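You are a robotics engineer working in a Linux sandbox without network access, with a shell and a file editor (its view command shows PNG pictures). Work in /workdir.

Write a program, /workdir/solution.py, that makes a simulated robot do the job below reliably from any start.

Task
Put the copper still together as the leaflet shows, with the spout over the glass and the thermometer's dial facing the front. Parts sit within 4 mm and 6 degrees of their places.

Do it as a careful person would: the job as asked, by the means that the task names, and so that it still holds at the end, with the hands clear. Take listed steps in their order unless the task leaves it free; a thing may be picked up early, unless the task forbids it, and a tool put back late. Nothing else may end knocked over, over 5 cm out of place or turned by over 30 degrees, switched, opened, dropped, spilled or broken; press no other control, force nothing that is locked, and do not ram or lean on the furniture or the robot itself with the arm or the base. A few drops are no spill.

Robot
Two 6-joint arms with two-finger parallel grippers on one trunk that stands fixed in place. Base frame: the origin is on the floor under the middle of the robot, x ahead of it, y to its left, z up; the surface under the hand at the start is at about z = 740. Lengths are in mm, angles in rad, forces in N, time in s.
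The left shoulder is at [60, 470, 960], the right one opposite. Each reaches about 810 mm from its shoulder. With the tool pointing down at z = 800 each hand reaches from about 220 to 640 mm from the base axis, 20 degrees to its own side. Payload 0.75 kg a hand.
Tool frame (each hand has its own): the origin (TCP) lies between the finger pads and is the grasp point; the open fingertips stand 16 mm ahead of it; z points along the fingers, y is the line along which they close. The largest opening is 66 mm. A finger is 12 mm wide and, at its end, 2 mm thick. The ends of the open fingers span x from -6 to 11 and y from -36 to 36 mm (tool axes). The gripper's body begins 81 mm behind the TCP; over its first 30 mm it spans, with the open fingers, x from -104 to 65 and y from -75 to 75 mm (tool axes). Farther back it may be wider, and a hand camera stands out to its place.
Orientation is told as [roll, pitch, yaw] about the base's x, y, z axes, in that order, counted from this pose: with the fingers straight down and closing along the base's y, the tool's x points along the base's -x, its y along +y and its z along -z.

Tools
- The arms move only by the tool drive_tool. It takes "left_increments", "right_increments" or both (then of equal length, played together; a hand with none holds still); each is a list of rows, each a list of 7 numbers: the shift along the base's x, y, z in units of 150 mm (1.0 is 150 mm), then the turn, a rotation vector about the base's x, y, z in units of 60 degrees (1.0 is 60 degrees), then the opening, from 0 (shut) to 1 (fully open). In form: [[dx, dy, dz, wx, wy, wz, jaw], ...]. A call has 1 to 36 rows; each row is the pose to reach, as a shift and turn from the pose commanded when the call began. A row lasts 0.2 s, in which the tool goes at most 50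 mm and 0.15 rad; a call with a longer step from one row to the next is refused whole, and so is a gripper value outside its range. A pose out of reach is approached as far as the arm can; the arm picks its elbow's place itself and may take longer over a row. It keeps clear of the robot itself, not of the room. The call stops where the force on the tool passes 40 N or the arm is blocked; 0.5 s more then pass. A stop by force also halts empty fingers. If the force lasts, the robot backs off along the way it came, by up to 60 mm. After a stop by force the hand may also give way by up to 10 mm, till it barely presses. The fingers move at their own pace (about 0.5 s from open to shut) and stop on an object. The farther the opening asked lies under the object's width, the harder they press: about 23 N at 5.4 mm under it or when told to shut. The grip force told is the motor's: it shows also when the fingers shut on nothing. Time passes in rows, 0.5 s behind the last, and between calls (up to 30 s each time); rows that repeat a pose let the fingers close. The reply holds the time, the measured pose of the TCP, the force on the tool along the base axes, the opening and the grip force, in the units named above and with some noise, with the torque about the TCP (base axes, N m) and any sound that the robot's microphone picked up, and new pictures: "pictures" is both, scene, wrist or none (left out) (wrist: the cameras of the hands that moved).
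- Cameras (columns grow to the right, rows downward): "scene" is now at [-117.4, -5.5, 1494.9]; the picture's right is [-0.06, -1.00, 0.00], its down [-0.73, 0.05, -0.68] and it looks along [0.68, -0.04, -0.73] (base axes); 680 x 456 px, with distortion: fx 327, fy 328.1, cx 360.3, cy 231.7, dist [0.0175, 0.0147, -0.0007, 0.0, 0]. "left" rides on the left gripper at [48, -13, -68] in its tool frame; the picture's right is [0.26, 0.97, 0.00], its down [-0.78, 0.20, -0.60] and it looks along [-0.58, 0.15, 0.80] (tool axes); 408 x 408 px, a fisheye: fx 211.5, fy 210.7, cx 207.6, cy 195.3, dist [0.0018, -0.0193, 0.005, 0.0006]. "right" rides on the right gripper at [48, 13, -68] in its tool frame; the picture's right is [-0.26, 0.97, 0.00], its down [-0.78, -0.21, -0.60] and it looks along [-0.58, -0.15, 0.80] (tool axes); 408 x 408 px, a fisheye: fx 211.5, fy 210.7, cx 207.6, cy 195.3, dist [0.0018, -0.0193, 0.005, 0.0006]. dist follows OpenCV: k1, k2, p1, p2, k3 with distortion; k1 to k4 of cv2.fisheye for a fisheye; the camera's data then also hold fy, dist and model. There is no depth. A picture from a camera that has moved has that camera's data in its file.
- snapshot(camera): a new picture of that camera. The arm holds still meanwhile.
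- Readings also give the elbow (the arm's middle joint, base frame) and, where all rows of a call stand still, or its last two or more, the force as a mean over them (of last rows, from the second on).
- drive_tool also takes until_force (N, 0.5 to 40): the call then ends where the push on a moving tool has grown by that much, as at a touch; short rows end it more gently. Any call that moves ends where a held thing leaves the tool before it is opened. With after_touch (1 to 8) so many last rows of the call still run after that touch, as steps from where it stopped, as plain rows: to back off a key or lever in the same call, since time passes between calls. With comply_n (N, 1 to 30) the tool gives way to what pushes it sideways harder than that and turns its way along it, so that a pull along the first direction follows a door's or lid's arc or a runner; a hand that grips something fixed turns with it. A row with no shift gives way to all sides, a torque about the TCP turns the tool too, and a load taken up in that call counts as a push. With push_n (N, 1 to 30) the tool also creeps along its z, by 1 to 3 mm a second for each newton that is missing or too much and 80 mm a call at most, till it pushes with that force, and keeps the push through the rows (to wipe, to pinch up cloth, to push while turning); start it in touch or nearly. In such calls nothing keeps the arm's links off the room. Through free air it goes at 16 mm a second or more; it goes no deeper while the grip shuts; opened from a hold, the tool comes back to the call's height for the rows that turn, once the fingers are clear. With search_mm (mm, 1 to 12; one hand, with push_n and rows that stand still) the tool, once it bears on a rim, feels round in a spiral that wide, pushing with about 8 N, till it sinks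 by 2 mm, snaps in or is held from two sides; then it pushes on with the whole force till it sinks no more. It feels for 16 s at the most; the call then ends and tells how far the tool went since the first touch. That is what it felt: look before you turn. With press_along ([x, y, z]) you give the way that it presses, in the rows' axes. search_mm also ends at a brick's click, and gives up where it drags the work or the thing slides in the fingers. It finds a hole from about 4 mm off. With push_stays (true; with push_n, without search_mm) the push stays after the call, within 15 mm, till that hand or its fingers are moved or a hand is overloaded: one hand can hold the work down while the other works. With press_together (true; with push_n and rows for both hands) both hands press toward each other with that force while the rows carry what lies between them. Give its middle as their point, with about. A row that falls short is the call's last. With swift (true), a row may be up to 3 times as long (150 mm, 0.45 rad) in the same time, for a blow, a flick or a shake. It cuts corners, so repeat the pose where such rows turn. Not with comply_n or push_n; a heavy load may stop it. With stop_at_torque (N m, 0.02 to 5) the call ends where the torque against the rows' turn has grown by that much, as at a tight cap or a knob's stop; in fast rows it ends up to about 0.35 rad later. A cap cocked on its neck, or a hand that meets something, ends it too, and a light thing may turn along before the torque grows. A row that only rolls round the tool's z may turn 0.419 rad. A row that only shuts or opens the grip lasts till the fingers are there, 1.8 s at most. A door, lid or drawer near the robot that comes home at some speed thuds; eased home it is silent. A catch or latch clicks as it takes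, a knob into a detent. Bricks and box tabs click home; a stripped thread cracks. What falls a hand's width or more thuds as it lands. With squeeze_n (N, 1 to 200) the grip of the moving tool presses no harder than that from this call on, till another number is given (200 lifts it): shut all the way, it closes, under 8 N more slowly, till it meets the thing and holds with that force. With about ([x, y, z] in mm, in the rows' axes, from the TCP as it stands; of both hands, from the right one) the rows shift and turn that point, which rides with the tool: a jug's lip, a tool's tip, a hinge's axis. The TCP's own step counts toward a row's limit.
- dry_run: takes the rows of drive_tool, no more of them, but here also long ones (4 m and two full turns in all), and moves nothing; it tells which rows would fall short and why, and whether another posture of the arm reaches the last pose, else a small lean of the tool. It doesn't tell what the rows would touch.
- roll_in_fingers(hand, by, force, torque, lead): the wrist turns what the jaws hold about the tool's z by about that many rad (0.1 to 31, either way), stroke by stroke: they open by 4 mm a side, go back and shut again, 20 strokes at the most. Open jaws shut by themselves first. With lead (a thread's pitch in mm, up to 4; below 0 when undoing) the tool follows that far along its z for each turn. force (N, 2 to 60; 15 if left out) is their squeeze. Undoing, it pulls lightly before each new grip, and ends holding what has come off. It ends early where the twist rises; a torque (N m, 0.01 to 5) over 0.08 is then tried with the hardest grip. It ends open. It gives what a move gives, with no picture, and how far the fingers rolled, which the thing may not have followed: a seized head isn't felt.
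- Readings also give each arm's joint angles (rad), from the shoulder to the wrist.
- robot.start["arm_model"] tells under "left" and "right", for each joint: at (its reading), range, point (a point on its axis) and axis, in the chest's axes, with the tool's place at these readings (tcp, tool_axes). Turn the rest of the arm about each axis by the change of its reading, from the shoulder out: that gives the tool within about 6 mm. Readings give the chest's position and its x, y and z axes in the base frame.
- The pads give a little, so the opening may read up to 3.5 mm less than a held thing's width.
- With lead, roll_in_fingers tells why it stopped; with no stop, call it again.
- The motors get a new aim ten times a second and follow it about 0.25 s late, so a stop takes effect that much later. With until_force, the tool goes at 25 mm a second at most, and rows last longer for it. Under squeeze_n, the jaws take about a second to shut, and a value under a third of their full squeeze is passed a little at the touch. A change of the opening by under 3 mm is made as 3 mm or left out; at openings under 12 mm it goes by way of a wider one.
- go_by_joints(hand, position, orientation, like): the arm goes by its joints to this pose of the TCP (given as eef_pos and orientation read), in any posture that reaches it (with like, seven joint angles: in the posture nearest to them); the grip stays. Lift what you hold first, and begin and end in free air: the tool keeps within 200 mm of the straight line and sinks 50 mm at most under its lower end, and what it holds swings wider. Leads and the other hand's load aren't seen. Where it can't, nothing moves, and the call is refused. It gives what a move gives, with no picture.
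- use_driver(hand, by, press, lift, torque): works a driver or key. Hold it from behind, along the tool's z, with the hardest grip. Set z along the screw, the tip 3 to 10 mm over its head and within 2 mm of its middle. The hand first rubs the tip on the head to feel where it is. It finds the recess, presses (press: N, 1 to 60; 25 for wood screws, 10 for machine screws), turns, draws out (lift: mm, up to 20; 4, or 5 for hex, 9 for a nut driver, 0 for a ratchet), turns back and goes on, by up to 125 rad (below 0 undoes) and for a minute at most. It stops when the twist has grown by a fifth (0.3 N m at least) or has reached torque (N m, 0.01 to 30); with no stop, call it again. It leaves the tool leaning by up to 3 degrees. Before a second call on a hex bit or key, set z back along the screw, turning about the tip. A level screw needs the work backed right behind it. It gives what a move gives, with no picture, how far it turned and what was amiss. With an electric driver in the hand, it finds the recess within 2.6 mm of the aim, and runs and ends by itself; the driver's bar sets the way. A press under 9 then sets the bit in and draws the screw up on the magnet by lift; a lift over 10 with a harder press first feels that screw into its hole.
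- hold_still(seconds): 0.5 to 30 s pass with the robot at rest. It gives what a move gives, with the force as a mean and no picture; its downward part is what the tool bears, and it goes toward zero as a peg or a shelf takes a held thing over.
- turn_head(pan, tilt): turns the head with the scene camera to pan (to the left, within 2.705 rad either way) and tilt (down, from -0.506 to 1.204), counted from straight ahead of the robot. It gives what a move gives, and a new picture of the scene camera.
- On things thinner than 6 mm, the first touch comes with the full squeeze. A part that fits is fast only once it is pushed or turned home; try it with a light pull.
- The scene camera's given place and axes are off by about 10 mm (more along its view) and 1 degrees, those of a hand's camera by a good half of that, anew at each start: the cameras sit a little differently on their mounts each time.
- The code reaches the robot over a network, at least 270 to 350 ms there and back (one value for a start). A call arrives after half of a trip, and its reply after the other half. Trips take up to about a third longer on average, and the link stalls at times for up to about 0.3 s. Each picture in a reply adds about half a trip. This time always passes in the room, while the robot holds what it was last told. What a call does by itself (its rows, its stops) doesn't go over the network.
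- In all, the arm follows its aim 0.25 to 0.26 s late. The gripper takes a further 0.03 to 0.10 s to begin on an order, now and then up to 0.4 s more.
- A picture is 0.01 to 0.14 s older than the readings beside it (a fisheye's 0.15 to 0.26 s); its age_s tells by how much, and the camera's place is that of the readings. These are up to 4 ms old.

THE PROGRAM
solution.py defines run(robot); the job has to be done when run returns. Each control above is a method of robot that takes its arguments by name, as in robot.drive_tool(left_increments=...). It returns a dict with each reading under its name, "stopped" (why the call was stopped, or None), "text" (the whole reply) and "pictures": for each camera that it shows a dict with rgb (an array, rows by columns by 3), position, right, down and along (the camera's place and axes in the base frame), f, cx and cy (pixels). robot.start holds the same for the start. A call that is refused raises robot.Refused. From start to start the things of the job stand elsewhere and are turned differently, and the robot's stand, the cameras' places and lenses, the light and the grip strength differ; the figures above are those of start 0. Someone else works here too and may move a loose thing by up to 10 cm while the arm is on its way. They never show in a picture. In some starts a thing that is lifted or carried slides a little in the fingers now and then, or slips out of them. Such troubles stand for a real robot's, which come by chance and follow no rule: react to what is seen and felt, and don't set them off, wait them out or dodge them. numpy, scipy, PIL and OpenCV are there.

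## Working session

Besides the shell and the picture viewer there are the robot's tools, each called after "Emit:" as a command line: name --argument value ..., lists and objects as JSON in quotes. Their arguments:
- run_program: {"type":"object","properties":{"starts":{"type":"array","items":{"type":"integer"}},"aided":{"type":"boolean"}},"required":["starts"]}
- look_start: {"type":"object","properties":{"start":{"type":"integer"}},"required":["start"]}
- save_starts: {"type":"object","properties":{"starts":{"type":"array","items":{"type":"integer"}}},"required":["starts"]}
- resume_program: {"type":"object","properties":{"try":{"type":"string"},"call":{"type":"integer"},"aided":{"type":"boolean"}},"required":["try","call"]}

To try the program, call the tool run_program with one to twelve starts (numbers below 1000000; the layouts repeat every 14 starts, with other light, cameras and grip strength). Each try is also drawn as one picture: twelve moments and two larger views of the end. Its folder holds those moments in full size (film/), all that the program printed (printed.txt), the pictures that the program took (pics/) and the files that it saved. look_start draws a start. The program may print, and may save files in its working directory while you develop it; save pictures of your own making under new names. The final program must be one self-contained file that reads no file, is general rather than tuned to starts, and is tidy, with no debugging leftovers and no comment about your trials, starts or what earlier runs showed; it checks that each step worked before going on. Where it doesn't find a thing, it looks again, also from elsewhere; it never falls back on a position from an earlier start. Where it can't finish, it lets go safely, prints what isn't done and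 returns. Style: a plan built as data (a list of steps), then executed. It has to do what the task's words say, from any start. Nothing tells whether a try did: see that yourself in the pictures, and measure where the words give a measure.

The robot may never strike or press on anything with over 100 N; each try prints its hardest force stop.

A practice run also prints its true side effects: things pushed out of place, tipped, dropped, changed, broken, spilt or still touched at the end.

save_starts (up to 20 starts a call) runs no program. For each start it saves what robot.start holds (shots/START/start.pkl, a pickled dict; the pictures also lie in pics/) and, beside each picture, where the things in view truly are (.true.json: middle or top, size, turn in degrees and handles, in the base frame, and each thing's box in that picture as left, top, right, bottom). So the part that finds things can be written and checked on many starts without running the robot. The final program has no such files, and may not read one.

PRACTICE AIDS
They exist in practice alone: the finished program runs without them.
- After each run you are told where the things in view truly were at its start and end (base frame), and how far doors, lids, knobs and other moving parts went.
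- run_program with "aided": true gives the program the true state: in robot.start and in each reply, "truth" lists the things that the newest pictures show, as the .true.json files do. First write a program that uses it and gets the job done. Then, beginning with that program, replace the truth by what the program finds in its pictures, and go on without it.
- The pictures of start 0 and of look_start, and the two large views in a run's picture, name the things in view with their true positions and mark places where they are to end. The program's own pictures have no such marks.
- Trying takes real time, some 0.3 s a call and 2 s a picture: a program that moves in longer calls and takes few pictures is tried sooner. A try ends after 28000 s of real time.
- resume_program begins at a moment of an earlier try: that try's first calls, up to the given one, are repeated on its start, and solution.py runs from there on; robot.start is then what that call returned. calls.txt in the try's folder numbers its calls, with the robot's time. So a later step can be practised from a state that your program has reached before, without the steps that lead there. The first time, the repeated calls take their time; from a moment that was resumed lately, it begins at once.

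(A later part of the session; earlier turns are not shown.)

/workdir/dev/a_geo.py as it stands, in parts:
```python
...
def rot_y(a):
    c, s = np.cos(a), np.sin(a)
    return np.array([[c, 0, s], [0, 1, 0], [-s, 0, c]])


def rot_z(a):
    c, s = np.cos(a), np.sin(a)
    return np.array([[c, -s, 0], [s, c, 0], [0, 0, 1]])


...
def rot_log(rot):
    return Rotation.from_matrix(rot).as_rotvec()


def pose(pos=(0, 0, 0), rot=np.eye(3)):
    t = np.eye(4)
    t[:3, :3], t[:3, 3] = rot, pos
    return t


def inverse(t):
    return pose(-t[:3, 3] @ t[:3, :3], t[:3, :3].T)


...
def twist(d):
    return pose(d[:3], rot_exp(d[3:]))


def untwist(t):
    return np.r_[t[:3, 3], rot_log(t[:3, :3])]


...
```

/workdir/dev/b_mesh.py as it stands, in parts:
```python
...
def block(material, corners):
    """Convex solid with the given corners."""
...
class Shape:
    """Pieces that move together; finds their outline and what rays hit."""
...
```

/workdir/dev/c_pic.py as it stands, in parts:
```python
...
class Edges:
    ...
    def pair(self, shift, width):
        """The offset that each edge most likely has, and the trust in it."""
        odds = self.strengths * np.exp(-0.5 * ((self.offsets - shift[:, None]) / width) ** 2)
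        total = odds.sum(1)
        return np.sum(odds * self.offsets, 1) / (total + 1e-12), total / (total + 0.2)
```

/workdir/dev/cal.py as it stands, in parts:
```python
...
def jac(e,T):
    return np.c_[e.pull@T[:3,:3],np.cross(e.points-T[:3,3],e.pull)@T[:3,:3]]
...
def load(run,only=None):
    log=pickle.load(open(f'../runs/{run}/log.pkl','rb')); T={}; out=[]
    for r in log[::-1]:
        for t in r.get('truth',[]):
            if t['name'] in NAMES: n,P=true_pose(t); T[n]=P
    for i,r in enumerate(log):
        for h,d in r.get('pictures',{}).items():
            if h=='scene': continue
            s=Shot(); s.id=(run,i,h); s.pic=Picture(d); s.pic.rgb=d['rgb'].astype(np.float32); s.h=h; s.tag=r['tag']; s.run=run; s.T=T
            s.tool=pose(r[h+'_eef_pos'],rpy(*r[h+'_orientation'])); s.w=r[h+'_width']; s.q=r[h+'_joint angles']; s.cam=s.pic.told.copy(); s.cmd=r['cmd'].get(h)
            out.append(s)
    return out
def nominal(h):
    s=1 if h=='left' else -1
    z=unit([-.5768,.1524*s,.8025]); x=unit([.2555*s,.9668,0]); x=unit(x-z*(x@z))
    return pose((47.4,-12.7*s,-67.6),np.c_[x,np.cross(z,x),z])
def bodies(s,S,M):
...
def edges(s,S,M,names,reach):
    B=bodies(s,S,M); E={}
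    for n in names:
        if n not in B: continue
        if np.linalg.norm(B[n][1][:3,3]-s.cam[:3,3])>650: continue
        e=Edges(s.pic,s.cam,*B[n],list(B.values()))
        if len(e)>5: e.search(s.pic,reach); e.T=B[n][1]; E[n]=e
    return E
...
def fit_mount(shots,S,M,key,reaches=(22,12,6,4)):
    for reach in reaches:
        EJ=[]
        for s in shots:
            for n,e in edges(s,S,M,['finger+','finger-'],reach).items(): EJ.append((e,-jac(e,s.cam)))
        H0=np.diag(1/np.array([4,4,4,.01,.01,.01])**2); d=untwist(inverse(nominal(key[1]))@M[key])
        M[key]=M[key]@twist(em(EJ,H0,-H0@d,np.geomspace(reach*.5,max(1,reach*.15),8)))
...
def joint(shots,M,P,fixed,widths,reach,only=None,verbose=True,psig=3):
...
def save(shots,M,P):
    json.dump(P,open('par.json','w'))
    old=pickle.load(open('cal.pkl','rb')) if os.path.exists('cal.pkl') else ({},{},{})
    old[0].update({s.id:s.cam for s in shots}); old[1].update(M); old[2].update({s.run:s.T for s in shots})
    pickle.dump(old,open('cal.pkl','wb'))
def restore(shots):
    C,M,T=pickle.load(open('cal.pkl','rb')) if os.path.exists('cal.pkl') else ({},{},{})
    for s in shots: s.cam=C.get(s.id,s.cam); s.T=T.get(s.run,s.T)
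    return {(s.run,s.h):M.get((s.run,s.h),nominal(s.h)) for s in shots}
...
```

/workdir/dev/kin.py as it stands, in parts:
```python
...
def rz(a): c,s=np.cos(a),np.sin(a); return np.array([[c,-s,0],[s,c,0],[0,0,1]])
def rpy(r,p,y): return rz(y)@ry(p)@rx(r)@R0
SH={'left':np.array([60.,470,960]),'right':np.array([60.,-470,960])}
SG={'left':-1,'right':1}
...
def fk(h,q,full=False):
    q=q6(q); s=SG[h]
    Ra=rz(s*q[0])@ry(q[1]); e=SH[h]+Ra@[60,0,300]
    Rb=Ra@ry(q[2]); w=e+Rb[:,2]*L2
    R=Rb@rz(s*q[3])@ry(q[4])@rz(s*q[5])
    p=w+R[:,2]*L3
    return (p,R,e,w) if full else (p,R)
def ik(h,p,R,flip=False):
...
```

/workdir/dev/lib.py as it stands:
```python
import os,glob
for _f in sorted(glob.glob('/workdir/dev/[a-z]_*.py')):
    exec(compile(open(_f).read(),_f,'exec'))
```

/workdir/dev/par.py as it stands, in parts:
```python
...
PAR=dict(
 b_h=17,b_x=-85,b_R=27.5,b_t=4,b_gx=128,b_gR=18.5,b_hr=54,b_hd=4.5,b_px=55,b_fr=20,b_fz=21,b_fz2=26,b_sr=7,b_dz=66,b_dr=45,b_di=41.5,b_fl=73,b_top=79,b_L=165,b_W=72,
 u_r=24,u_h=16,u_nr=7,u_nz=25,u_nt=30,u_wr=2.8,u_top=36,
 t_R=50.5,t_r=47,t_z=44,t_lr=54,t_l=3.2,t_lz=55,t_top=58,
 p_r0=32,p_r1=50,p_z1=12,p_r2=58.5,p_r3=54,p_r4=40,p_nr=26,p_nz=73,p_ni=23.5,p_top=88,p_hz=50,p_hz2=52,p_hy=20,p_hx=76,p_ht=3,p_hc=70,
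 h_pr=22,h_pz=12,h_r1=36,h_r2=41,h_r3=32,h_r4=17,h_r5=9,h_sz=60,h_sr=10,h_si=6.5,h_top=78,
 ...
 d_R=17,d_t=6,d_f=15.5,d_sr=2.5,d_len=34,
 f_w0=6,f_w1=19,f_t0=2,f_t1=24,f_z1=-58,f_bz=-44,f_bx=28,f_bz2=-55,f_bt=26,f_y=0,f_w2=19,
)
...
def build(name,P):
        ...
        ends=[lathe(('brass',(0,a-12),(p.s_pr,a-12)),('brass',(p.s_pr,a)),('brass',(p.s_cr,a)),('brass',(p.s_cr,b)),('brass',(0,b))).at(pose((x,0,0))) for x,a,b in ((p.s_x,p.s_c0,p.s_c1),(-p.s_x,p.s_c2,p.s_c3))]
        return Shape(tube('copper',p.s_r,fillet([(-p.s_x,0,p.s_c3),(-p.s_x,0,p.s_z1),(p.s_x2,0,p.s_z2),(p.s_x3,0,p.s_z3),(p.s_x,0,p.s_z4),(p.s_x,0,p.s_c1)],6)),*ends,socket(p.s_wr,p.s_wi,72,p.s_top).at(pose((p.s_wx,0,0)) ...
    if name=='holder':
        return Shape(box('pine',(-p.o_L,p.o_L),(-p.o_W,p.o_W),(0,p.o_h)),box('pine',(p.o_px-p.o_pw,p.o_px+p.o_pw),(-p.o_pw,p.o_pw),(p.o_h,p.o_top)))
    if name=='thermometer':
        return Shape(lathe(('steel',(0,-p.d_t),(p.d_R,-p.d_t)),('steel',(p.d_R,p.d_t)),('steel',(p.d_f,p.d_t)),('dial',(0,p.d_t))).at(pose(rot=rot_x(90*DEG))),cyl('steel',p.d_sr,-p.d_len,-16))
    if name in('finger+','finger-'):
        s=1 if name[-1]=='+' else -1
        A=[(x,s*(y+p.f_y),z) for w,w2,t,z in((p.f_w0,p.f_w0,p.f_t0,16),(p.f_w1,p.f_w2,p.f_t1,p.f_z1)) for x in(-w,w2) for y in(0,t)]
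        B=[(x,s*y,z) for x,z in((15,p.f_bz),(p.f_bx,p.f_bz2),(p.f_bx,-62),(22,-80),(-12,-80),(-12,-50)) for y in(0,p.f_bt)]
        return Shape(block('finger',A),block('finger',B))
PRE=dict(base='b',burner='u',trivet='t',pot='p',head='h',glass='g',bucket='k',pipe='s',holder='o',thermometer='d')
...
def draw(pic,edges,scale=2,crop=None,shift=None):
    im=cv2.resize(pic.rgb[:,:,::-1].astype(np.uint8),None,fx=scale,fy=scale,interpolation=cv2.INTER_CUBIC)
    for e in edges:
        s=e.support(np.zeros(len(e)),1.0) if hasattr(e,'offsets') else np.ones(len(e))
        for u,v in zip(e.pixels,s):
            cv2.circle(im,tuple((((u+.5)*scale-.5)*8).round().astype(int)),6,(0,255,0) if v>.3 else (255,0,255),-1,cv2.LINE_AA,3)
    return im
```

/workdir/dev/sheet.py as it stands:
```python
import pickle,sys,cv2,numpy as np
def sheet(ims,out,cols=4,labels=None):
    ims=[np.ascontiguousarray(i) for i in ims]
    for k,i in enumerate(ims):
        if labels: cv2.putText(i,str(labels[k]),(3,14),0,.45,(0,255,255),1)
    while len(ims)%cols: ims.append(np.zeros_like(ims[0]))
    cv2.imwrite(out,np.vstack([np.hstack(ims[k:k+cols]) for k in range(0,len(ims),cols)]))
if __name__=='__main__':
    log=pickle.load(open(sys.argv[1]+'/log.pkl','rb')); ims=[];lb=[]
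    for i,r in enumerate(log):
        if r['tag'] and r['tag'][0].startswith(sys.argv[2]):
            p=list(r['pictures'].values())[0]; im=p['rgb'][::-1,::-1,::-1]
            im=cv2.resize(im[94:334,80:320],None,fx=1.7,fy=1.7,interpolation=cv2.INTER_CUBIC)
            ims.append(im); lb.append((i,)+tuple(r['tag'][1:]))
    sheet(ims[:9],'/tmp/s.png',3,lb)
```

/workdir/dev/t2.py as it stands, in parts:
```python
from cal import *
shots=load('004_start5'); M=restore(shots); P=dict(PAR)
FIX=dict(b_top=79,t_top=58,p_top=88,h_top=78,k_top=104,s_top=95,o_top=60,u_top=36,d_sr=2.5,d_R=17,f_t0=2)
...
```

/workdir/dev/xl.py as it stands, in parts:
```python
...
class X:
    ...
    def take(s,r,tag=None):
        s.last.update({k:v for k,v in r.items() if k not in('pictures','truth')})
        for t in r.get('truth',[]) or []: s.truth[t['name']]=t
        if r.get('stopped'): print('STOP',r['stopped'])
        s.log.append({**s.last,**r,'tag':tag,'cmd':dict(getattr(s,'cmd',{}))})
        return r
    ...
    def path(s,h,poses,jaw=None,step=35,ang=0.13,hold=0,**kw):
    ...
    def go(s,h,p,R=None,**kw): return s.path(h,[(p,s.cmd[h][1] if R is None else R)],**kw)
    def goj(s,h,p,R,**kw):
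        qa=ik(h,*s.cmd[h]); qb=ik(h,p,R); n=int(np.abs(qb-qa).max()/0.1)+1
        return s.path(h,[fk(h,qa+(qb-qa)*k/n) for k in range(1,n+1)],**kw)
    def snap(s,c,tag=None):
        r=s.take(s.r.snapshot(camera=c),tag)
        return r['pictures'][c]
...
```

View /tmp/s1.png

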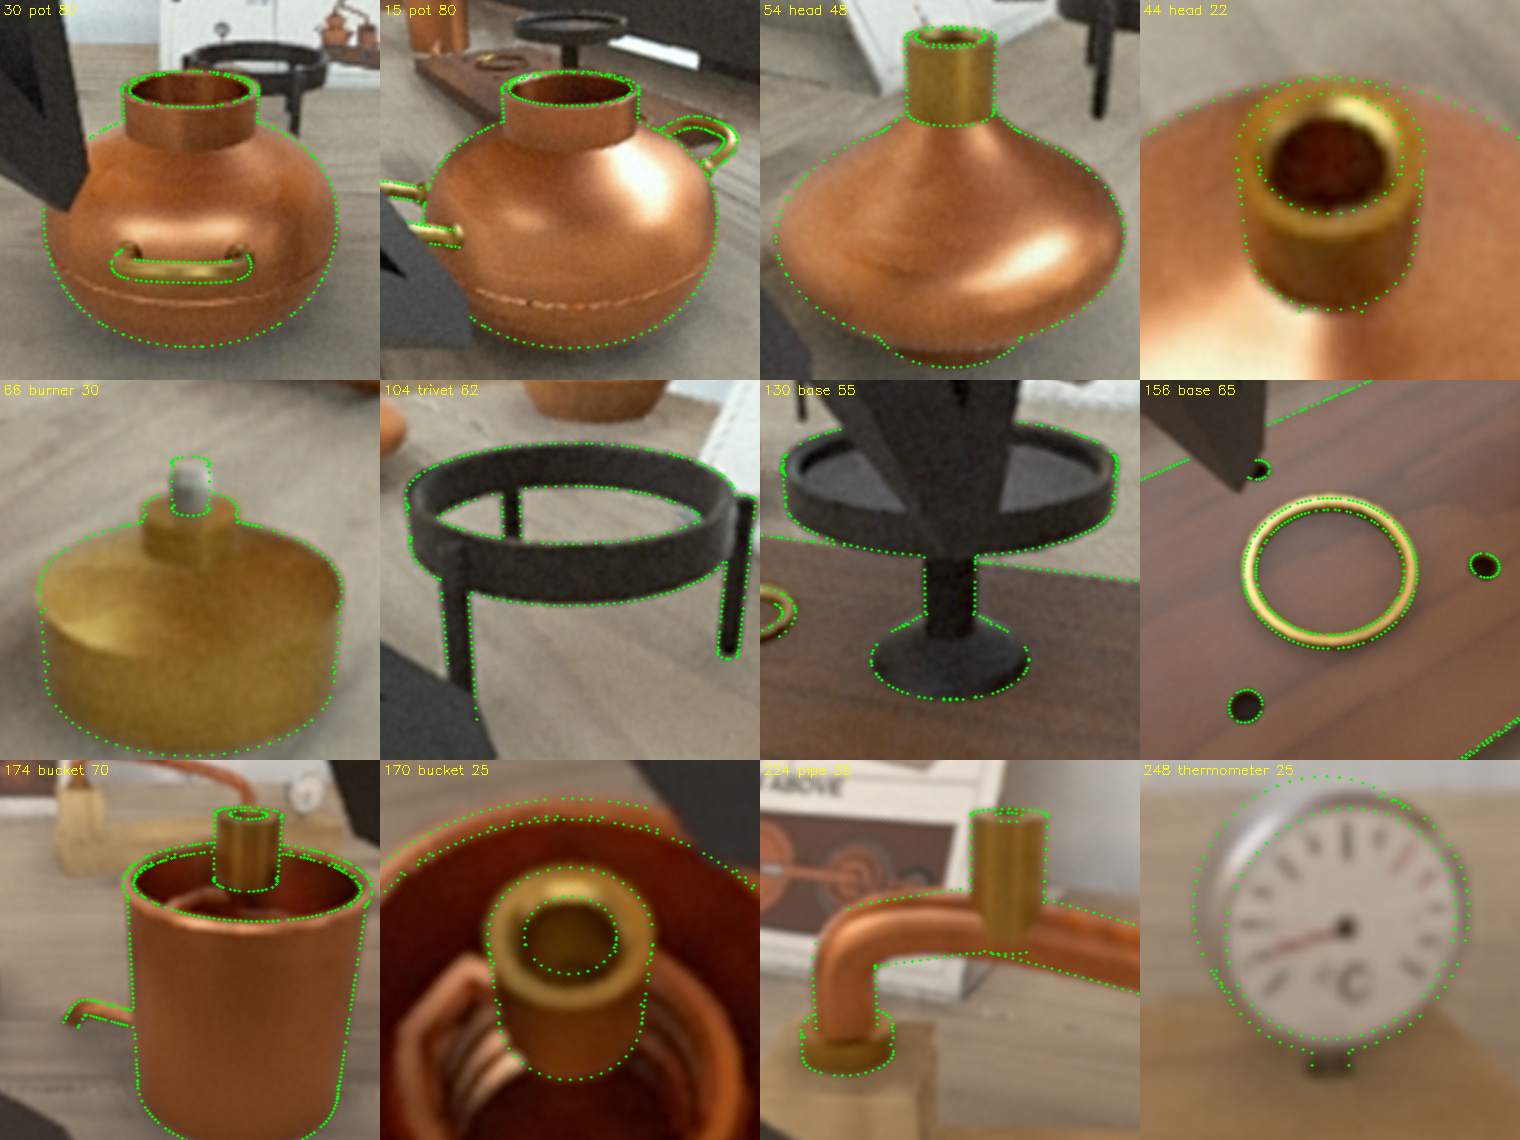

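```bash
cd /workdir/dev; cat > t3.py <<'E'
from cal import *
import kin
shots=load('004_start5'); M=restore(shots); S={n:build(n,PAR) for n in PRE}
log=pickle.load(open('../runs/004_start5/log.pkl','rb'))
rows={'left':[],'right':[]}
for s in shots:
    E=edges(s,S,M,list(s.T),4); H=np.diag(1/np.array([10,10,10,.05,.05,.05])**2)
    for e in E.values():
        J=jac(e,s.cam); t=e.pair(np.zeros(len(e)),1)[1]; H+=J.T@(J*t[:,None])/2
    sd=np.sqrt(np.diag(np.linalg.inv(H)))
    tool=s.cam@inverse(M[s.run,s.h]); q=kin.ik(s.h,s.tool[:3,3],s.tool[:3,:3]); qt=kin.ik(s.h,tool[:3,3],tool[:3,:3])
    qc=kin.ik(s.h,*s.cmd) if s.cmd else q
    rows[s.h].append((s.id[1],q,qt,qc,sd,tool,s.tool,H,s.cam))
    if s.id[1]%4==0: print(s.id[1],s.h[0],q,'dq',((qt-q)/DEG).round(1),'lag',((q-qc)/DEG).round(1),'dp',(tool[:3,3]-s.tool[:3,3]).round(1),round(sd[:3].max(),1))
pickle.dump(rows,open('arm5.pkl','wb'))
E
python3 t3.py
```

```text
0 r [ 0.91  0.3   1.36 -0.    1.49  0.91] dq [ 1.2  1.1 -2.  -2.8  3.1  1.3] lag [0. 0. 0. 0. 0. 0.] dp [-1.  -1.5  2.5] 0.8
0 l [ 0.9   0.26  1.24 -0.    1.66  0.9 ] dq [ 2.8 -0.4  0.2 -4.6 -0.5  3.1] lag [0. 0. 0. 0. 0. 0.] dp [-3.4 -3.6  2.3] 0.9
40 l [ 0.42  0.8   1.19 -0.53  1.31  1.23] dq [ 2.3 -0.3  0.9 -4.4 -0.6  3.2] lag [-0.2 -0.4  1.4 -0.  -1.1  0.3] dp [ 1.5 -9.5  5.5] 0.8
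44 l [0.03 0.87 0.84 0.18 1.52 0.81] dq [ 1.8 -1.2  2.  -4.5 -1.5  2.1] lag [ 0.1 -2.   2.8  0.1 -1.5  0.2] dp [-2.5 -1.5 -0.8] 0.9
60 l [-0.01  0.78  1.02 -0.08  1.13 -2.59] dq [ 0.9 -1.1  1.6 -3.1 -2.5  1. ] lag [ 0.   0.7 -1.7 -0.5  3.2  0.3] dp [3.3 0.4 4.7] 0.4
64 l [-0.27  0.37  2.    0.26  0.92 -1.55] dq [ 0.7 -1.5  2.3 -4.1 -3.1  1.2] lag [-0.6 -0.4 -1.2  0.4  2.9 -0.7] dp [-5.9  6.9 -1.5] 0.6
72 l [-0.02  0.35  1.97 -0.03  1.03 -0.32] dq [ 1.9 -1.6  2.4 -5.2 -2.5  3.2] lag [-1.  -1.3  0.8  1.5  0.4 -1.8] dp [-2.9  3.9  1.1] 0.7
76 l [ 0.09  0.18  2.32 -0.43  0.53 -0.09] dq [ 2.  -1.3  2.2 -7.  -2.   5.5] lag [-0.9 -1.7 -0.1  3.7  0.6 -4.9] dp [-1.1 -3.4  3. ] 0.4
80 l [ 0.04  0.45  1.8  -0.02  1.21  0.38] dq [ 1.8 -1.2  1.6 -4.3 -1.5  2.4] lag [-0.3 -1.8  0.9  0.5  0.1 -1. ] dp [-2.2  2.5  1.4] 0.9
88 l [-0.13  0.64  1.6   0.25  1.2   2.24] dq [ 1.1 -0.1  0.2 -3.2 -1.   1.1] lag [ 0.6  1.2  0.  -1.4  0.9  0.8] dp [-0.1  2.4 -2.7] 1.1
92 l [0.37 0.71 1.26 0.13 0.55 2.66] dq [ 1.3 -0.5  0.1 -2.1 -0.7  0.3] lag [ 0.2 -0.1 -1.  -3.   1.6  3. ] dp [ -2.4 -10.5   5.4] 0.5
96 l [ 0.61  0.96  0.8  -0.26  1.16  1.87] dq [ 1.9  0.6 -1.7 -3.3  0.9  1.7] lag [ 0.   1.9  1.1 -0.8 -0.4  0.8] dp [ -1.7 -11.    6.2] 0.6
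100 l [0.26 0.9  0.99 0.53 1.17 0.68] dq [ 2.  -1.   1.2 -4.8 -1.1  2.7] lag [ 0.1  1.6  1.3  0.1 -1.1  0. ] dp [-6.4 -4.7 -2.8] 0.4
104 l [ 0.8   0.97  0.97 -0.85  1.05  2.51] dq [ 1.9  0.5 -1.7 -2.3  0.4  0.7] lag [ 0.3 -0.7  1.  -1.1  0.5  0.8] dp [ -4.  -19.1   9.1] 0.7
108 l [ 0.28  0.67  1.22  0.01  1.05 -1.24] dq [ 1.4 -1.6  2.8 -4.6 -3.2  2.4] lag [-0.3  0.1 -1.4  1.3  2.6 -1.3] dp [-0.5 -0.6  3. ] 0.6
112 l [ 0.35  0.97  0.73 -0.07  1.14 -2.47] dq [ 1.2 -1.3  2.2 -3.5 -2.8  1.5] lag [ 0.2  1.9 -2.9 -0.1  3.7 -0.1] dp [ 2.2 -4.3  5.5] 0.3
116 l [ 0.77  0.61  1.28  0.18  1.34 -1.5 ] dq [ 1.7 -1.2  2.  -4.1 -3.1  2.1] lag [-0.3  0.3 -1.9  0.4  3.  -0. ] dp [ 0.4 -0.7 -1.9] 0.4
120 l [ 1.    0.33  1.81  0.02  0.9  -0.33] dq [ 2.7 -0.7  1.1 -5.7 -2.   4.3] lag [-0.8  1.3 -0.2  1.7  1.  -2. ] dp [-3.6 -3.8  0.8] 0.3
124 l [ 1.1   0.93  0.76 -0.05  1.81  0.31] dq [ 2.4 -0.3  0.6 -4.5 -1.1  2.8] lag [-0.4 -1.4  2.4  0.7 -1.2 -0.4] dp [-4.1 -4.9  0.5] 0.3
128 l [ 1.25  0.57  1.42 -0.16  1.2   0.97] dq [ 2.7  0.4 -0.6 -4.5 -0.1  3.3] lag [-0.3  1.   1.   0.3 -0.5 -0.4] dp [-6. -8.  2.] 0.5
156 r [ 0.82  0.76  1.1   0.19  1.4  -1.43] dq [-0.1 -0.9  1.5 -1.3 -0.9 -0.4] lag [-0.3  3.1 -1.7  0.6  2.4  0.2] dp [ 2.4 -5.8 -0. ] 0.8
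164 r [ 0.35  0.61  1.55  0.25  1.63 -1.32] dq [ 0.3 -0.8  0.4 -2.4  0.2  0.4] lag [-0.5  1.9 -0.6  0.8  1.7 -0.3] dp [-0.1 -7.   2.9] 0.3
168 r [ 0.62  0.51  1.38  0.09  1.88 -0.13] dq [ 1.2 -0.4 -0.1 -3.1  1.   0.7] lag [-0.5 -1.  -0.2  1.1  0.8  0.3] dp [-0.4 -3.8  4.1] 0.5
172 r [ 1.16  0.33  2.03 -0.63  1.29  0.33] dq [ 1.2 -0.1  0.6 -3.   1.1  1.6] lag [-0.6 -0.8 -0.1  1.1  0.2 -1.7] dp [ 2.2 -0.7  5.5] 0.2
180 r [ 0.75  0.54  1.36 -0.01  1.4   2.52] dq [-0.2  1.9 -3.5 -0.4  3.6 -0.2] lag [ 0.4 -0.2 -0.2 -1.   1.2  0.5] dp [4.3 0.2 2.1] 0.7
184 r [0.09 0.24 2.25 1.25 1.06 0.85] dq [ 0.8  0.5 -2.3 -4.3  2.5  3.8] lag [ 0.5 -2.  -0.  -1.  -0.8  2.5] dp [-4.9  3.3  2.4] 0.3
188 r [0.15 0.76 1.29 0.26 1.61 0.93] dq [ 1.1  1.1 -2.3 -2.4  3.   1.4] lag [ 0.1 -1.8  1.6  0.1 -0.9  0.4] dp [-1.2 -0.1  2.1] 1.0
196 r [ 0.21  0.23  2.2   0.14  0.55 -0.04] dq [ 1.8 -0.2  0.1 -5.3  0.9  4.5] lag [-0.3 -1.6  1.   1.6  0.5 -1.6] dp [-4.7  0.5 -0.2] 0.3
200 r [ 0.22  0.74  1.23  0.    1.82 -0.27] dq [ 1.2 -0.3 -0.1 -3.2  0.9  0.8] lag [-0.6 -0.9  0.6  1.2  0.3  0.3] dp [-0.8 -2.7  4.6] 0.4
204 r [ 0.09  0.81  1.3   0.06  1.57 -1.74] dq [ 0.2 -0.7  0.7 -1.8 -0.7  0.3] lag [-0.1  2.5 -1.3  0.4  2.7  0.1] dp [ 0.1 -5.1  1.5] 0.4
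216 r [ 0.49  0.88  0.79 -0.35  1.4  -1.31] dq [ 0.4 -1.   1.5 -2.2 -0.9  0.6] lag [-0.4  0.8 -2.1  1.2  2.6 -1.1] dp [ 1.  -3.   5.2] 0.3
220 r [ 0.49  0.85  0.95 -0.11  1.24  0.18] dq [ 1.2  0.3 -0.6 -3.4  1.6  1.6] lag [-0.3 -0.3  0.4  1.1 -0.1 -0.9] dp [-2.5 -0.9  1.2] 0.5
224 r [ 0.69  0.81  1.28 -0.87  1.06  0.35] dq [ 0.9 -0.   0.6 -3.5  1.   2. ] lag [-0.3 -1.1  0.9  1.1 -0.6 -0.9] dp [-0.8  0.7  4.7] 0.7
228 r [0.42 0.86 0.92 0.16 1.08 1.61] dq [ 0.8  2.5 -5.3 -2.2  5.1  1.2] lag [ 0.5 -0.8  1.5 -1.5 -0.8  1.4] dp [-0.8  3.  -0.2] 0.3
232 r [0.14 0.87 1.07 0.9  1.   1.93] dq [ 0.3  2.3 -4.8 -2.6  4.2  2.5] lag [ 0.5  2.1 -0.3 -2.2  0.1  1.9] dp [-0.9  4.1 -2. ] 0.2
248 r [ 0.3   0.59  1.68 -0.3   0.45  0.27] dq [ 1.3  0.   0.4 -6.   0.9  4.9] lag [-0.7  1.4  0.5  3.2 -0.2 -3.4] dp [-3.6  1.6 -1.4] 1.1
252 r [-0.03  0.98  1.    0.57  1.18 -1.4 ] dq [ 0.5 -1.   2.1 -1.9 -1.5  0.1] lag [-0.2  2.8 -1.7  0.1  2.8  0.6] dp [-4.6 -1.1 -3.5] 0.4
256 r [ 0.29  0.94  0.85 -0.33  1.23 -1.47] dq [ 0.3 -0.7  0.9 -2.2 -0.7  0.4] lag [-0.3  0.9 -2.   1.6  2.9 -1.3] dp [ 1.4 -2.6  4.4] 0.4
260 r [ 0.18  0.92  0.87 -0.02  1.03 -2.65] dq [-0.2  0.5 -1.1  0.1  0.6 -1. ] lag [ 0.3  1.2 -2.6 -0.5  3.4  0.3] dp [ 2.1 -1.8  0.9] 0.5
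```

```bash
cd /workdir/dev; cat > t4.py <<'E'
from cal import *
import kin
from scipy.optimize import least_squares
rows=pickle.load(open('arm5.pkl','rb'))
def chain(h,q):
    s=kin.SG[h]; Ra=rot_z(s*q[0])@rot_y(q[1]); e=kin.SH[h]+Ra@[60,0,300]; Rb=Ra@rot_y(q[2]); w=e+Rb[:,2]*300
    Rc=Rb@rot_z(s*q[3]); R=Rc@rot_y(q[4])@rot_z(s*q[5]); p=w+R[:,2]*199.7
    axes=[s*UP,Ra[:,1],Ra[:,1],s*Rb[:,2],Rc[:,1],s*R[:,2]]; org=[kin.SH[h],kin.SH[h],e,w,w,w]
    masses=[(1,.8,(kin.SH[h]+e)/2),(2,.9,(e+w)/2),(5,.7,w+R[:,2]*90)]
    tau=np.array([sum(m*np.cross(c-org[j],[0,0,-9.81e-3])@axes[j] for k,m,c in masses if k>=j) for j in range(6)])
    return pose(p,R),tau
for h in rows:
  R=rows[h]
  for name,use in dict(off='o',offtool='ot',base='otb',grav='otbg',gravplay='otbgp',sin='otbgs',og='og',otg='otg',otgs='otgs').items():
    def res(x,raw=False):
        out=[]
        for i,q,qt,qc,sd,tool,told,H,cam in R:
            T,tau=chain(h,q); dq=x[:6].copy()
            if 'g' in use: dq+=x[18:24]*tau
            if 'p' in use: dq+=x[24:30]*np.tanh(tau/.02)
            if 's' in use: dq+=x[24:30]*np.sin(q)+x[30:36]*np.cos(q)
            T=chain(h,q+dq)[0]
            if 't' in use: T=T@twist(x[6:12])
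            if 'b' in use: T=pose(kin.SH[h])@twist(x[12:18])@pose(-kin.SH[h])@T
            d=np.r_[tool[:3,3]-T[:3,3],rot_log(tool[:3,:3]@T[:3,:3].T)]
            out.append(d*[1,1,1,57.3,57.3,57.3] if raw else d*[1,1,1,200,200,200])
        return np.array(out) if raw else np.r_[np.ravel(out),x/np.r_[[.05]*6,[5]*3,[.05]*3,[5]*3,[.02]*3,[.02]*6,[.02]*12]]
    x=least_squares(res,np.zeros(36),x_scale='jac',loss='soft_l1',max_nfev=12).x
    print(h,name,res(x,True).std(0))
    if name in('offtool','grav','otg','otgs'): print('   off',x[:6]/DEG,'tool',x[6:9],x[9:12]/DEG,'\n   base',x[12:15],x[15:18]/DEG,'grav',x[18:24]/DEG,x[24:]/DEG)
E
export OPENBLAS_NUM_THREADS=1; time python3 t4.py
```

```text
left off [2.36 3.51 1.16 0.6  0.69 0.49]
left offtool [1.03 2.64 0.85 0.29 0.19 0.37]
   off [ 1.59 -0.55  1.03 -3.95 -1.78  1.02] tool [ 3.31 -1.12 -1.57] [-0.94  0.09 -1.02] 
   base [0. 0. 0.] [0. 0. 0.] grav [0. 0. 0. 0. 0. 0.] [0. 0. 0. 0. 0. 0. 0. 0. 0. 0. 0. 0.]
left base [0.69 0.8  0.58 0.25 0.16 0.32]
left grav [0.51 0.71 0.58 0.26 0.19 0.32]
   off [ 1.09  0.31  0.11 -3.9  -1.21  0.85] tool [ 3.15 -0.65 -1.23] [-0.93  0.12 -0.85] 
   base [-6.58 -0.95  0.23] [ 0.06 -0.1  -0.16] grav [-0.    0.01 -0.23  0.1   0.41  0.  ] [0. 0. 0. 0. 0. 0. 0. 0. 0. 0. 0. 0.]
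left gravplay [0.51 0.71 0.58 0.26 0.19 0.32]
left sin [0.4  0.48 0.51 0.24 0.16 0.31]
left og [2.27 3.55 1.02 0.64 0.7  0.45]
left otg [0.98 2.75 0.78 0.3  0.17 0.34]
   off [ 1.59 -1.21  1.28 -3.93 -1.64  1.02] tool [ 3.38 -1.22 -0.35] [-0.93  0.13 -1.02] 
   base [-0.  0. -0.] [-0.  0.  0.] grav [ 0.    0.07 -0.08  0.61  0.61  0.  ] [0. 0. 0. 0. 0. 0. 0. 0. 0. 0. 0. 0.]
left otgs [0.94 1.36 0.64 0.29 0.17 0.41]
   off [ 1.15 -2.11  2.5  -4.07 -1.65  0.99] tool [ 2.85 -0.84  0.28] [-0.93  0.14 -0.98] 
   base [0. 0. 0.] [-0.  0. -0.] grav [ 0.    0.06 -0.42 -0.02  0.87 -0.  ] [ 0.77  0.37 -0.33 -0.28  0.02  0.12  0.19  0.9   0.46  0.14  0.18  0.15]
right off [2.51 2.22 1.38 0.92 1.08 0.52]
right offtool [0.83 0.81 0.84 0.26 0.2  0.14]
   off [ 0.54  0.37 -0.64 -1.91  1.04  0.31] tool [ 3.16  0.93 -1.45] [ 1.47 -0.06  0.31] 
   base [0. 0. 0.] [0. 0. 0.] grav [0. 0. 0. 0. 0. 0.] [0. 0. 0. 0. 0. 0. 0. 0. 0. 0. 0. 0.]
right base [0.4  0.47 0.56 0.21 0.18 0.12]
right grav [0.38 0.4  0.53 0.21 0.17 0.12]
   off [ 0.54 -0.4   0.3  -1.95  0.89  0.34] tool [ 3.19  1.11 -1.59] [ 1.55 -0.17  0.34] 
   base [2.85 0.5  0.68] [-0.21  0.59  0.08] grav [ 0.   -0.01 -0.12 -0.29 -0.04  0.  ] [0. 0. 0. 0. 0. 0. 0. 0. 0. 0. 0. 0.]
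right gravplay [0.38 0.4  0.53 0.21 0.17 0.12]
right sin [0.32 0.37 0.52 0.21 0.16 0.11]
right og [2.38 2.04 1.37 0.89 1.11 0.52]
right otg [0.61 0.71 0.83 0.28 0.21 0.14]
   off [ 0.54  0.59 -0.04 -1.93  1.12  0.32] tool [ 3.09  0.94 -1.84] [ 1.47 -0.12  0.31] 
   base [-0.  0.  0.] [-0. -0. -0.] grav [ 0.   -0.01 -0.24 -0.27  0.03  0.  ] [0. 0. 0. 0. 0. 0. 0. 0. 0. 0. 0. 0.]
right otgs [0.44 0.49 0.69 0.27 0.2  0.15]
   off [ 0.69  0.55 -0.89 -2.03  1.22  0.33] tool [ 3.11  0.98 -1.87] [ 1.48 -0.12  0.32] 
   base [ 0. -0.  0.] [-0. -0. -0.] grav [ 0.    0.13 -0.09 -0.04  0.59  0.  ] [-0.2  -0.8   0.43  0.09  0.19  0.09 -0.09 -0.65 -0.6   0.12 -0.47 -0.08]
real	3m8.784s
user	3m8.018s
sys	0m0.056s
```

```bash
cd /workdir/dev
python3 - <<'E'
import re
s=open('par.py').read()
s=s.replace("f_y=0,f_w2=19,","f_y=0,f_w2=19,f_a=6,f_b=6,f_c=19,f_d=19,f_lean=0,")
s=s.replace("A=[(x,s*(y+p.f_y),z) for w,w2,t,z in((p.f_w0,p.f_w0,p.f_t0,16),(p.f_w1,p.f_w2,p.f_t1,p.f_z1)) for x in(-w,w2) for y in(0,t)]",
"A=[(x,s*(y+p.f_y),z) for x,y,z in((-p.f_w0,0,16),(p.f_w0,0,16),(-p.f_a,p.f_t0,16),(p.f_b,p.f_t0,16),(-p.f_w1,p.f_lean,-58),(p.f_w1,p.f_lean,-58),(-p.f_c,p.f_t1,-58),(p.f_d,p.f_t1,-58))]")
s=s.replace("return Shape(block('finger',A),block('finger',B))","""a=block('finger',A);b=block('finger',B);b.creases=b.creases[:0]
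        a.creases=a.creases[a.creases[:,0,2]>-38]
        return Shape(a,b)""")
open('par.py','w').write(s)
s=open('cal.py').read()
s=s.replace("return pose((47.4,-12.7*s,-67.6)","return pose((47.4-2.5,-12.7*s,-67.6)")
s=s.replace("s.cmd=r['cmd'].get(h)","s.cmd=r.get('cmd',{}).get(h)").replace("log=pickle.load(open(f'../runs/{run}/log.pkl','rb')); T={}","log=pickle.load(open(f'../runs/{run}/log.pkl','rb')) if '_' in run else [dict(pickle.load(open(f'../shots/{run}/start.pkl','rb')),tag=None)]; T={}")
open('cal.py','w').write(s)
E
cat > t5.py <<'E'
from cal import *
shots=[s for r in ['005_start2','005_start3'] for s in load(r) if s.tag is None or s.tag[0]=='jaw']+[s for r in (0,1,4,5,6,7,8,9,10,11,12,13) for s in load(str(r))]
for s in shots: s.T={}
P=dict(PAR); P.update(f_w0=6,f_w1=19,f_t0=2,f_t1=20,f_a=6,f_b=6,f_c=19,f_d=19,f_y=0)
M={(s.run,s.h):nominal(s.h) for s in shots}; S={n:build(n,P) for n in PRE}
for key in M: fit_mount([s for s in shots if (s.run,s.h)==key],S,M,key,(30,22,12,6,4))
for fixed in ('f_w0 f_y f_lean f_t0 f_a f_b','f_y f_lean f_t0','f_t0'):
  fixed=fixed.split()+'f_bz f_bx f_bz2 f_bt f_z1 f_w2'.split()
  for reach,ws in ((6,(2,1.5,1.2)),(4,(1.5,1.2,1)),(4,(1.2,1,.8)),(4,(1,.8,.8))):
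    joint(shots,M,P,fixed,ws,reach,only='f',psig=1.5)
  print({k:v for k,v in P.items() if k[0]=='f'})
  for h in HANDS:
    d=np.array([untwist(M[key]@inverse(nominal(h)))*[0,0,0,57,57,57]+np.r_[M[key][:3,3]-nominal(h)[:3,3],0,0,0] for key in M if key[1]==h]); print(h,d.mean(0),d.std(0))
save(shots,M,P)
S={n:build(n,P) for n in PRE}; ims=[]
for s in shots[2:12:2]+shots[15:21:2]:
    s.pic.rgb=(s.pic.rgb/255)**.6*255
    ims.append(draw(s.pic,edges(s,S,M,list(PRE),4).values(),2)[240:640,110:710])
sheet(ims[:6],'/tmp/s1.png',2)
E
export OPENBLAS_NUM_THREADS=1; time python3 t5.py
```

```text
{'finger+': 0.6, 'finger-': 0.6}
{'finger+': 0.64, 'finger-': 0.62}
{'finger+': 0.65, 'finger-': 0.63}
{'finger+': 0.66, 'finger-': 0.63}
{'f_w0': 6, 'f_w1': np.float64(15.34), 'f_t0': 2, 'f_t1': np.float64(30.586), 'f_z1': -58, 'f_bz': -44, 'f_bx': 28, 'f_bz2': -55, 'f_bt': 26, 'f_y': 0, 'f_w2': 24.988, 'f_a': 6, 'f_b': 6, 'f_c': np.float64(19.0), 'f_d': np.float64(21.625), 'f_lean': 0}
left [-2.18  3.07  1.95  0.1  -0.01  0.17] [2.97 2.68 4.24 0.13 0.17 0.19]
right [-0.49 -0.33  1.76 -0.31 -0.01 -0.25] [4.19 1.92 4.44 0.19 0.15 0.15]
{'finger+': 0.7, 'finger-': 0.68}
{'finger+': 0.72, 'finger-': 0.7}
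{'finger+': 0.74, 'finger-': 0.71}
{'finger+': 0.74, 'finger-': 0.71}
{'f_w0': np.float64(5.19), 'f_w1': np.float64(19.375), 'f_t0': 2, 'f_t1': np.float64(30.579), 'f_z1': -58, 'f_bz': -44, 'f_bx': 28, 'f_bz2': -55, 'f_bt': 26, 'f_y': 0, 'f_w2': 24.988, 'f_a': np.float64(8.449), 'f_b': np.float64(4.467), 'f_c': np.float64(19.0), 'f_d': np.float64(20.323), 'f_lean': 0}
left [-3.31  3.21  1.17  0.31  0.04  0.22] [2.95 2.62 4.16 0.23 0.2  0.19]
right [-1.47 -0.5   0.74 -0.52 -0.08 -0.29] [4.08 1.9  4.38 0.3  0.23 0.15]
{'finger+': 0.81, 'finger-': 0.77}
{'finger+': 0.8, 'finger-': 0.77}
{'finger+': 0.8, 'finger-': 0.76}
{'finger+': 0.79, 'finger-': 0.75}
{'f_w0': np.float64(5.316), 'f_w1': np.float64(27.501), 'f_t0': 2, 'f_t1': np.float64(29.41), 'f_z1': -58, 'f_bz': -44, 'f_bx': 28, 'f_bz2': -55, 'f_bt': 26, 'f_y': np.float64(0.313), 'f_w2': 24.988, 'f_a': np.float64(8.717), 'f_b': np.float64(4.617), 'f_c': np.float64(19.0), 'f_d': np.float64(20.984), 'f_lean': np.float64(5.136)}
left [-2.58  2.02  0.19  0.05 -0.09 -0.12] [3.03 2.91 4.23 0.19 0.17 0.25]
right [-0.66  0.89 -0.71 -0.34 -0.19  0.1 ] [4.27 2.06 4.96 0.26 0.25 0.19]
real	0m5.576s
user	0m5.328s
sys	0m0.083s
```

View /tmp/s1.png

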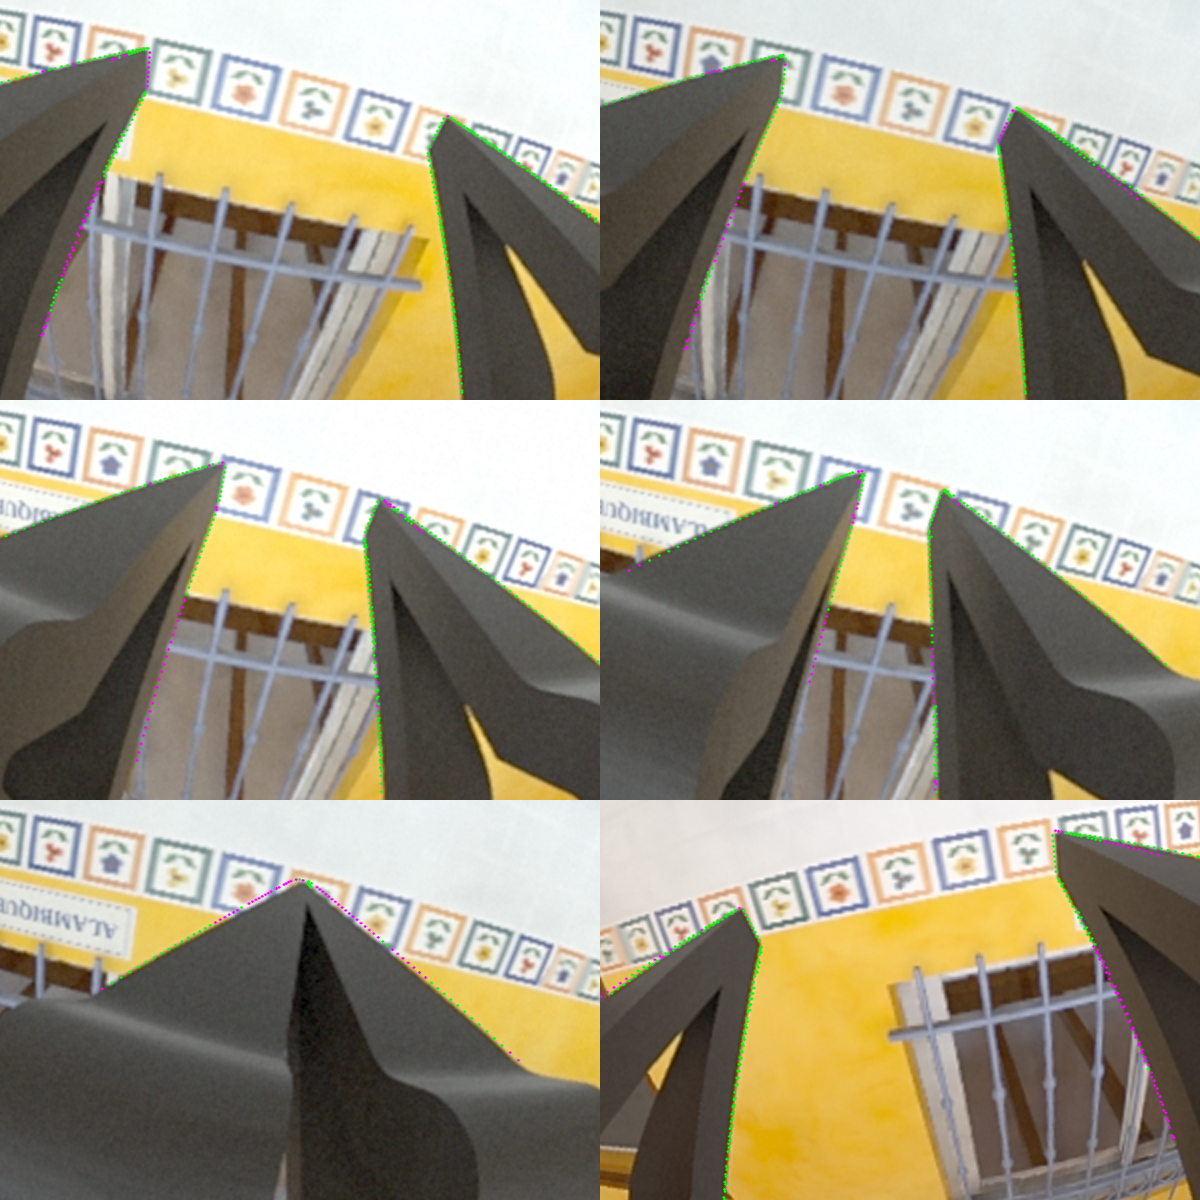

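```bash
cd /workdir
cat > solution.py <<'E'
import sys; sys.path.insert(0,'/workdir/dev')
from xl import *
def run(robot):
    x=X(robot); rng=np.random.default_rng(0)
    x.go('left',[330,520,1080],rpy(0,0,0))
    x.go('right',[330,-520,1080],rpy(0,0,0))
    x.snap('scene',('clear',))
    for p,R in (([450,-100,960],rpy(0,-30*D,45*D)),([400,-450,900],rpy(0,0,0))):
        x.goj('right',np.array(p,float),R,hold=2)
        q0=ik('right',*x.cmd['right'])
        for a in np.r_[np.arange(1,9),np.arange(7,-9,-1),np.arange(-7,1)]:
            x.go('right',*fk('right',q0+a*.003)); x.log[-1]['tag']=('ramp',a)
        for k in range(12):
            x.go('right',*fk('right',q0+rng.normal(0,.02,6)),hold=k%3); x.log[-1]['tag']=('rand',k)
        x.take(robot.hold_still(seconds=2),('hold',)); x.take(robot.hold_still(seconds=5),('hold',))
    x.goj('right',np.array([400.,-80,1030]),rpy(0,-60*D,90*D),jaw=0,hold=2)
    x.goj('left',np.array([400.,60,1030]),rpy(0,-60*D,-90*D),hold=2)
    x.snap('left',('grip',0)); x.snap('right',('grip',0))
    x.goj('right',np.array([400.,-80,1030]),rpy(0,-60*D,90*D)@rz(-80*D),hold=2)
    x.snap('left',('grip',1)); x.snap('scene',('grip',1))
    x.go('right',[400.,-80,1030],jaw=.3,hold=3)
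    x.snap('left',('grip',2))
    x.save()
E
```

```text
(no output)
```

Emit:
run_program --starts '[0,7]' --aided true

```text
start 0: the program ran to its end; ended at 149 s after 106 calls; force stops 0; side effects: none; picture: runs/006_start0/film.png
truly, at the start (base frame, mm): still base middle [359.0, -82.0, 779.0], turned 87.0 degrees; spirit burner middle [326.0, 295.0, 758.0], turned 93.0 degrees; iron trivet middle [711.0, 192.0, 769.0], turned -51.0 degrees; copper pot middle [454.0, 178.0, 784.0], turned 4.0 degrees; onion head middle [617.0, 353.0, 779.0], turned -132.0 degrees; tasting glass middle [383.0, -504.0, 764.0], turned 141.0 degrees; cooling bucket middle [442.0, -356.0, 792.0], turned -63.0 degrees; swan neck pipe middle [643.0, -277.0, 799.0], turned -85.0 degrees; dial thermometer middle [799.0, -394.0, 753.0], turned 160.0 degrees
truly, at the end (base frame, mm): still base middle [359.0, -82.0, 779.0], turned 87.0 degrees; spirit burner middle [326.0, 295.0, 758.0], turned 93.0 degrees; iron trivet middle [711.0, 192.0, 769.0], turned -51.0 degrees; copper pot middle [454.0, 178.0, 784.0], turned 4.0 degrees; onion head middle [617.0, 353.0, 779.0], turned -132.0 degrees; tasting glass middle [383.0, -504.0, 764.0], turned 141.0 degrees; cooling bucket middle [442.0, -356.0, 792.0], turned -63.0 degrees; swan neck pipe middle [643.0, -277.0, 799.0], turned -85.0 degrees; dial thermometer middle [799.0, -394.0, 753.0], turned 160.0 degrees; pipe holder middle [645.0, -305.0, 770.0], turned -85.0 degrees

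start 7: the program ran to its end; ended at 151 s after 106 calls; force stops 0; side effects: none; picture: runs/006_start7/film.png
truly, at the start (base frame, mm): still base middle [423.0, -60.0, 779.0], turned -160.0 degrees; spirit burner middle [532.0, 132.0, 758.0], turned 132.0 degrees; iron trivet middle [651.0, 236.0, 769.0], turned -66.0 degrees; copper pot middle [407.0, 306.0, 784.0], turned 17.0 degrees; onion head middle [737.0, 382.0, 779.0], turned -173.0 degrees; tasting glass middle [471.0, -509.0, 764.0], turned -43.0 degrees; cooling bucket middle [493.0, -321.0, 792.0], turned 8.0 degrees; swan neck pipe middle [670.0, -310.0, 799.0], turned -108.0 degrees; dial thermometer middle [633.0, -477.0, 746.0], turned -32.0 degrees
truly, at the end (base frame, mm): still base middle [423.0, -60.0, 779.0], turned -160.0 degrees; spirit burner middle [532.0, 132.0, 758.0], turned 132.0 degrees; iron trivet middle [651.0, 236.0, 769.0], turned -66.0 degrees; copper pot middle [407.0, 306.0, 784.0], turned 17.0 degrees; onion head middle [737.0, 382.0, 779.0], turned -173.0 degrees; tasting glass middle [471.0, -509.0, 764.0], turned -43.0 degrees; cooling bucket middle [493.0, -321.0, 792.0], turned 8.0 degrees; swan neck pipe middle [670.0, -310.0, 799.0], turned -108.0 degrees; dial thermometer middle [633.0, -477.0, 746.0], turned -32.0 degrees
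```

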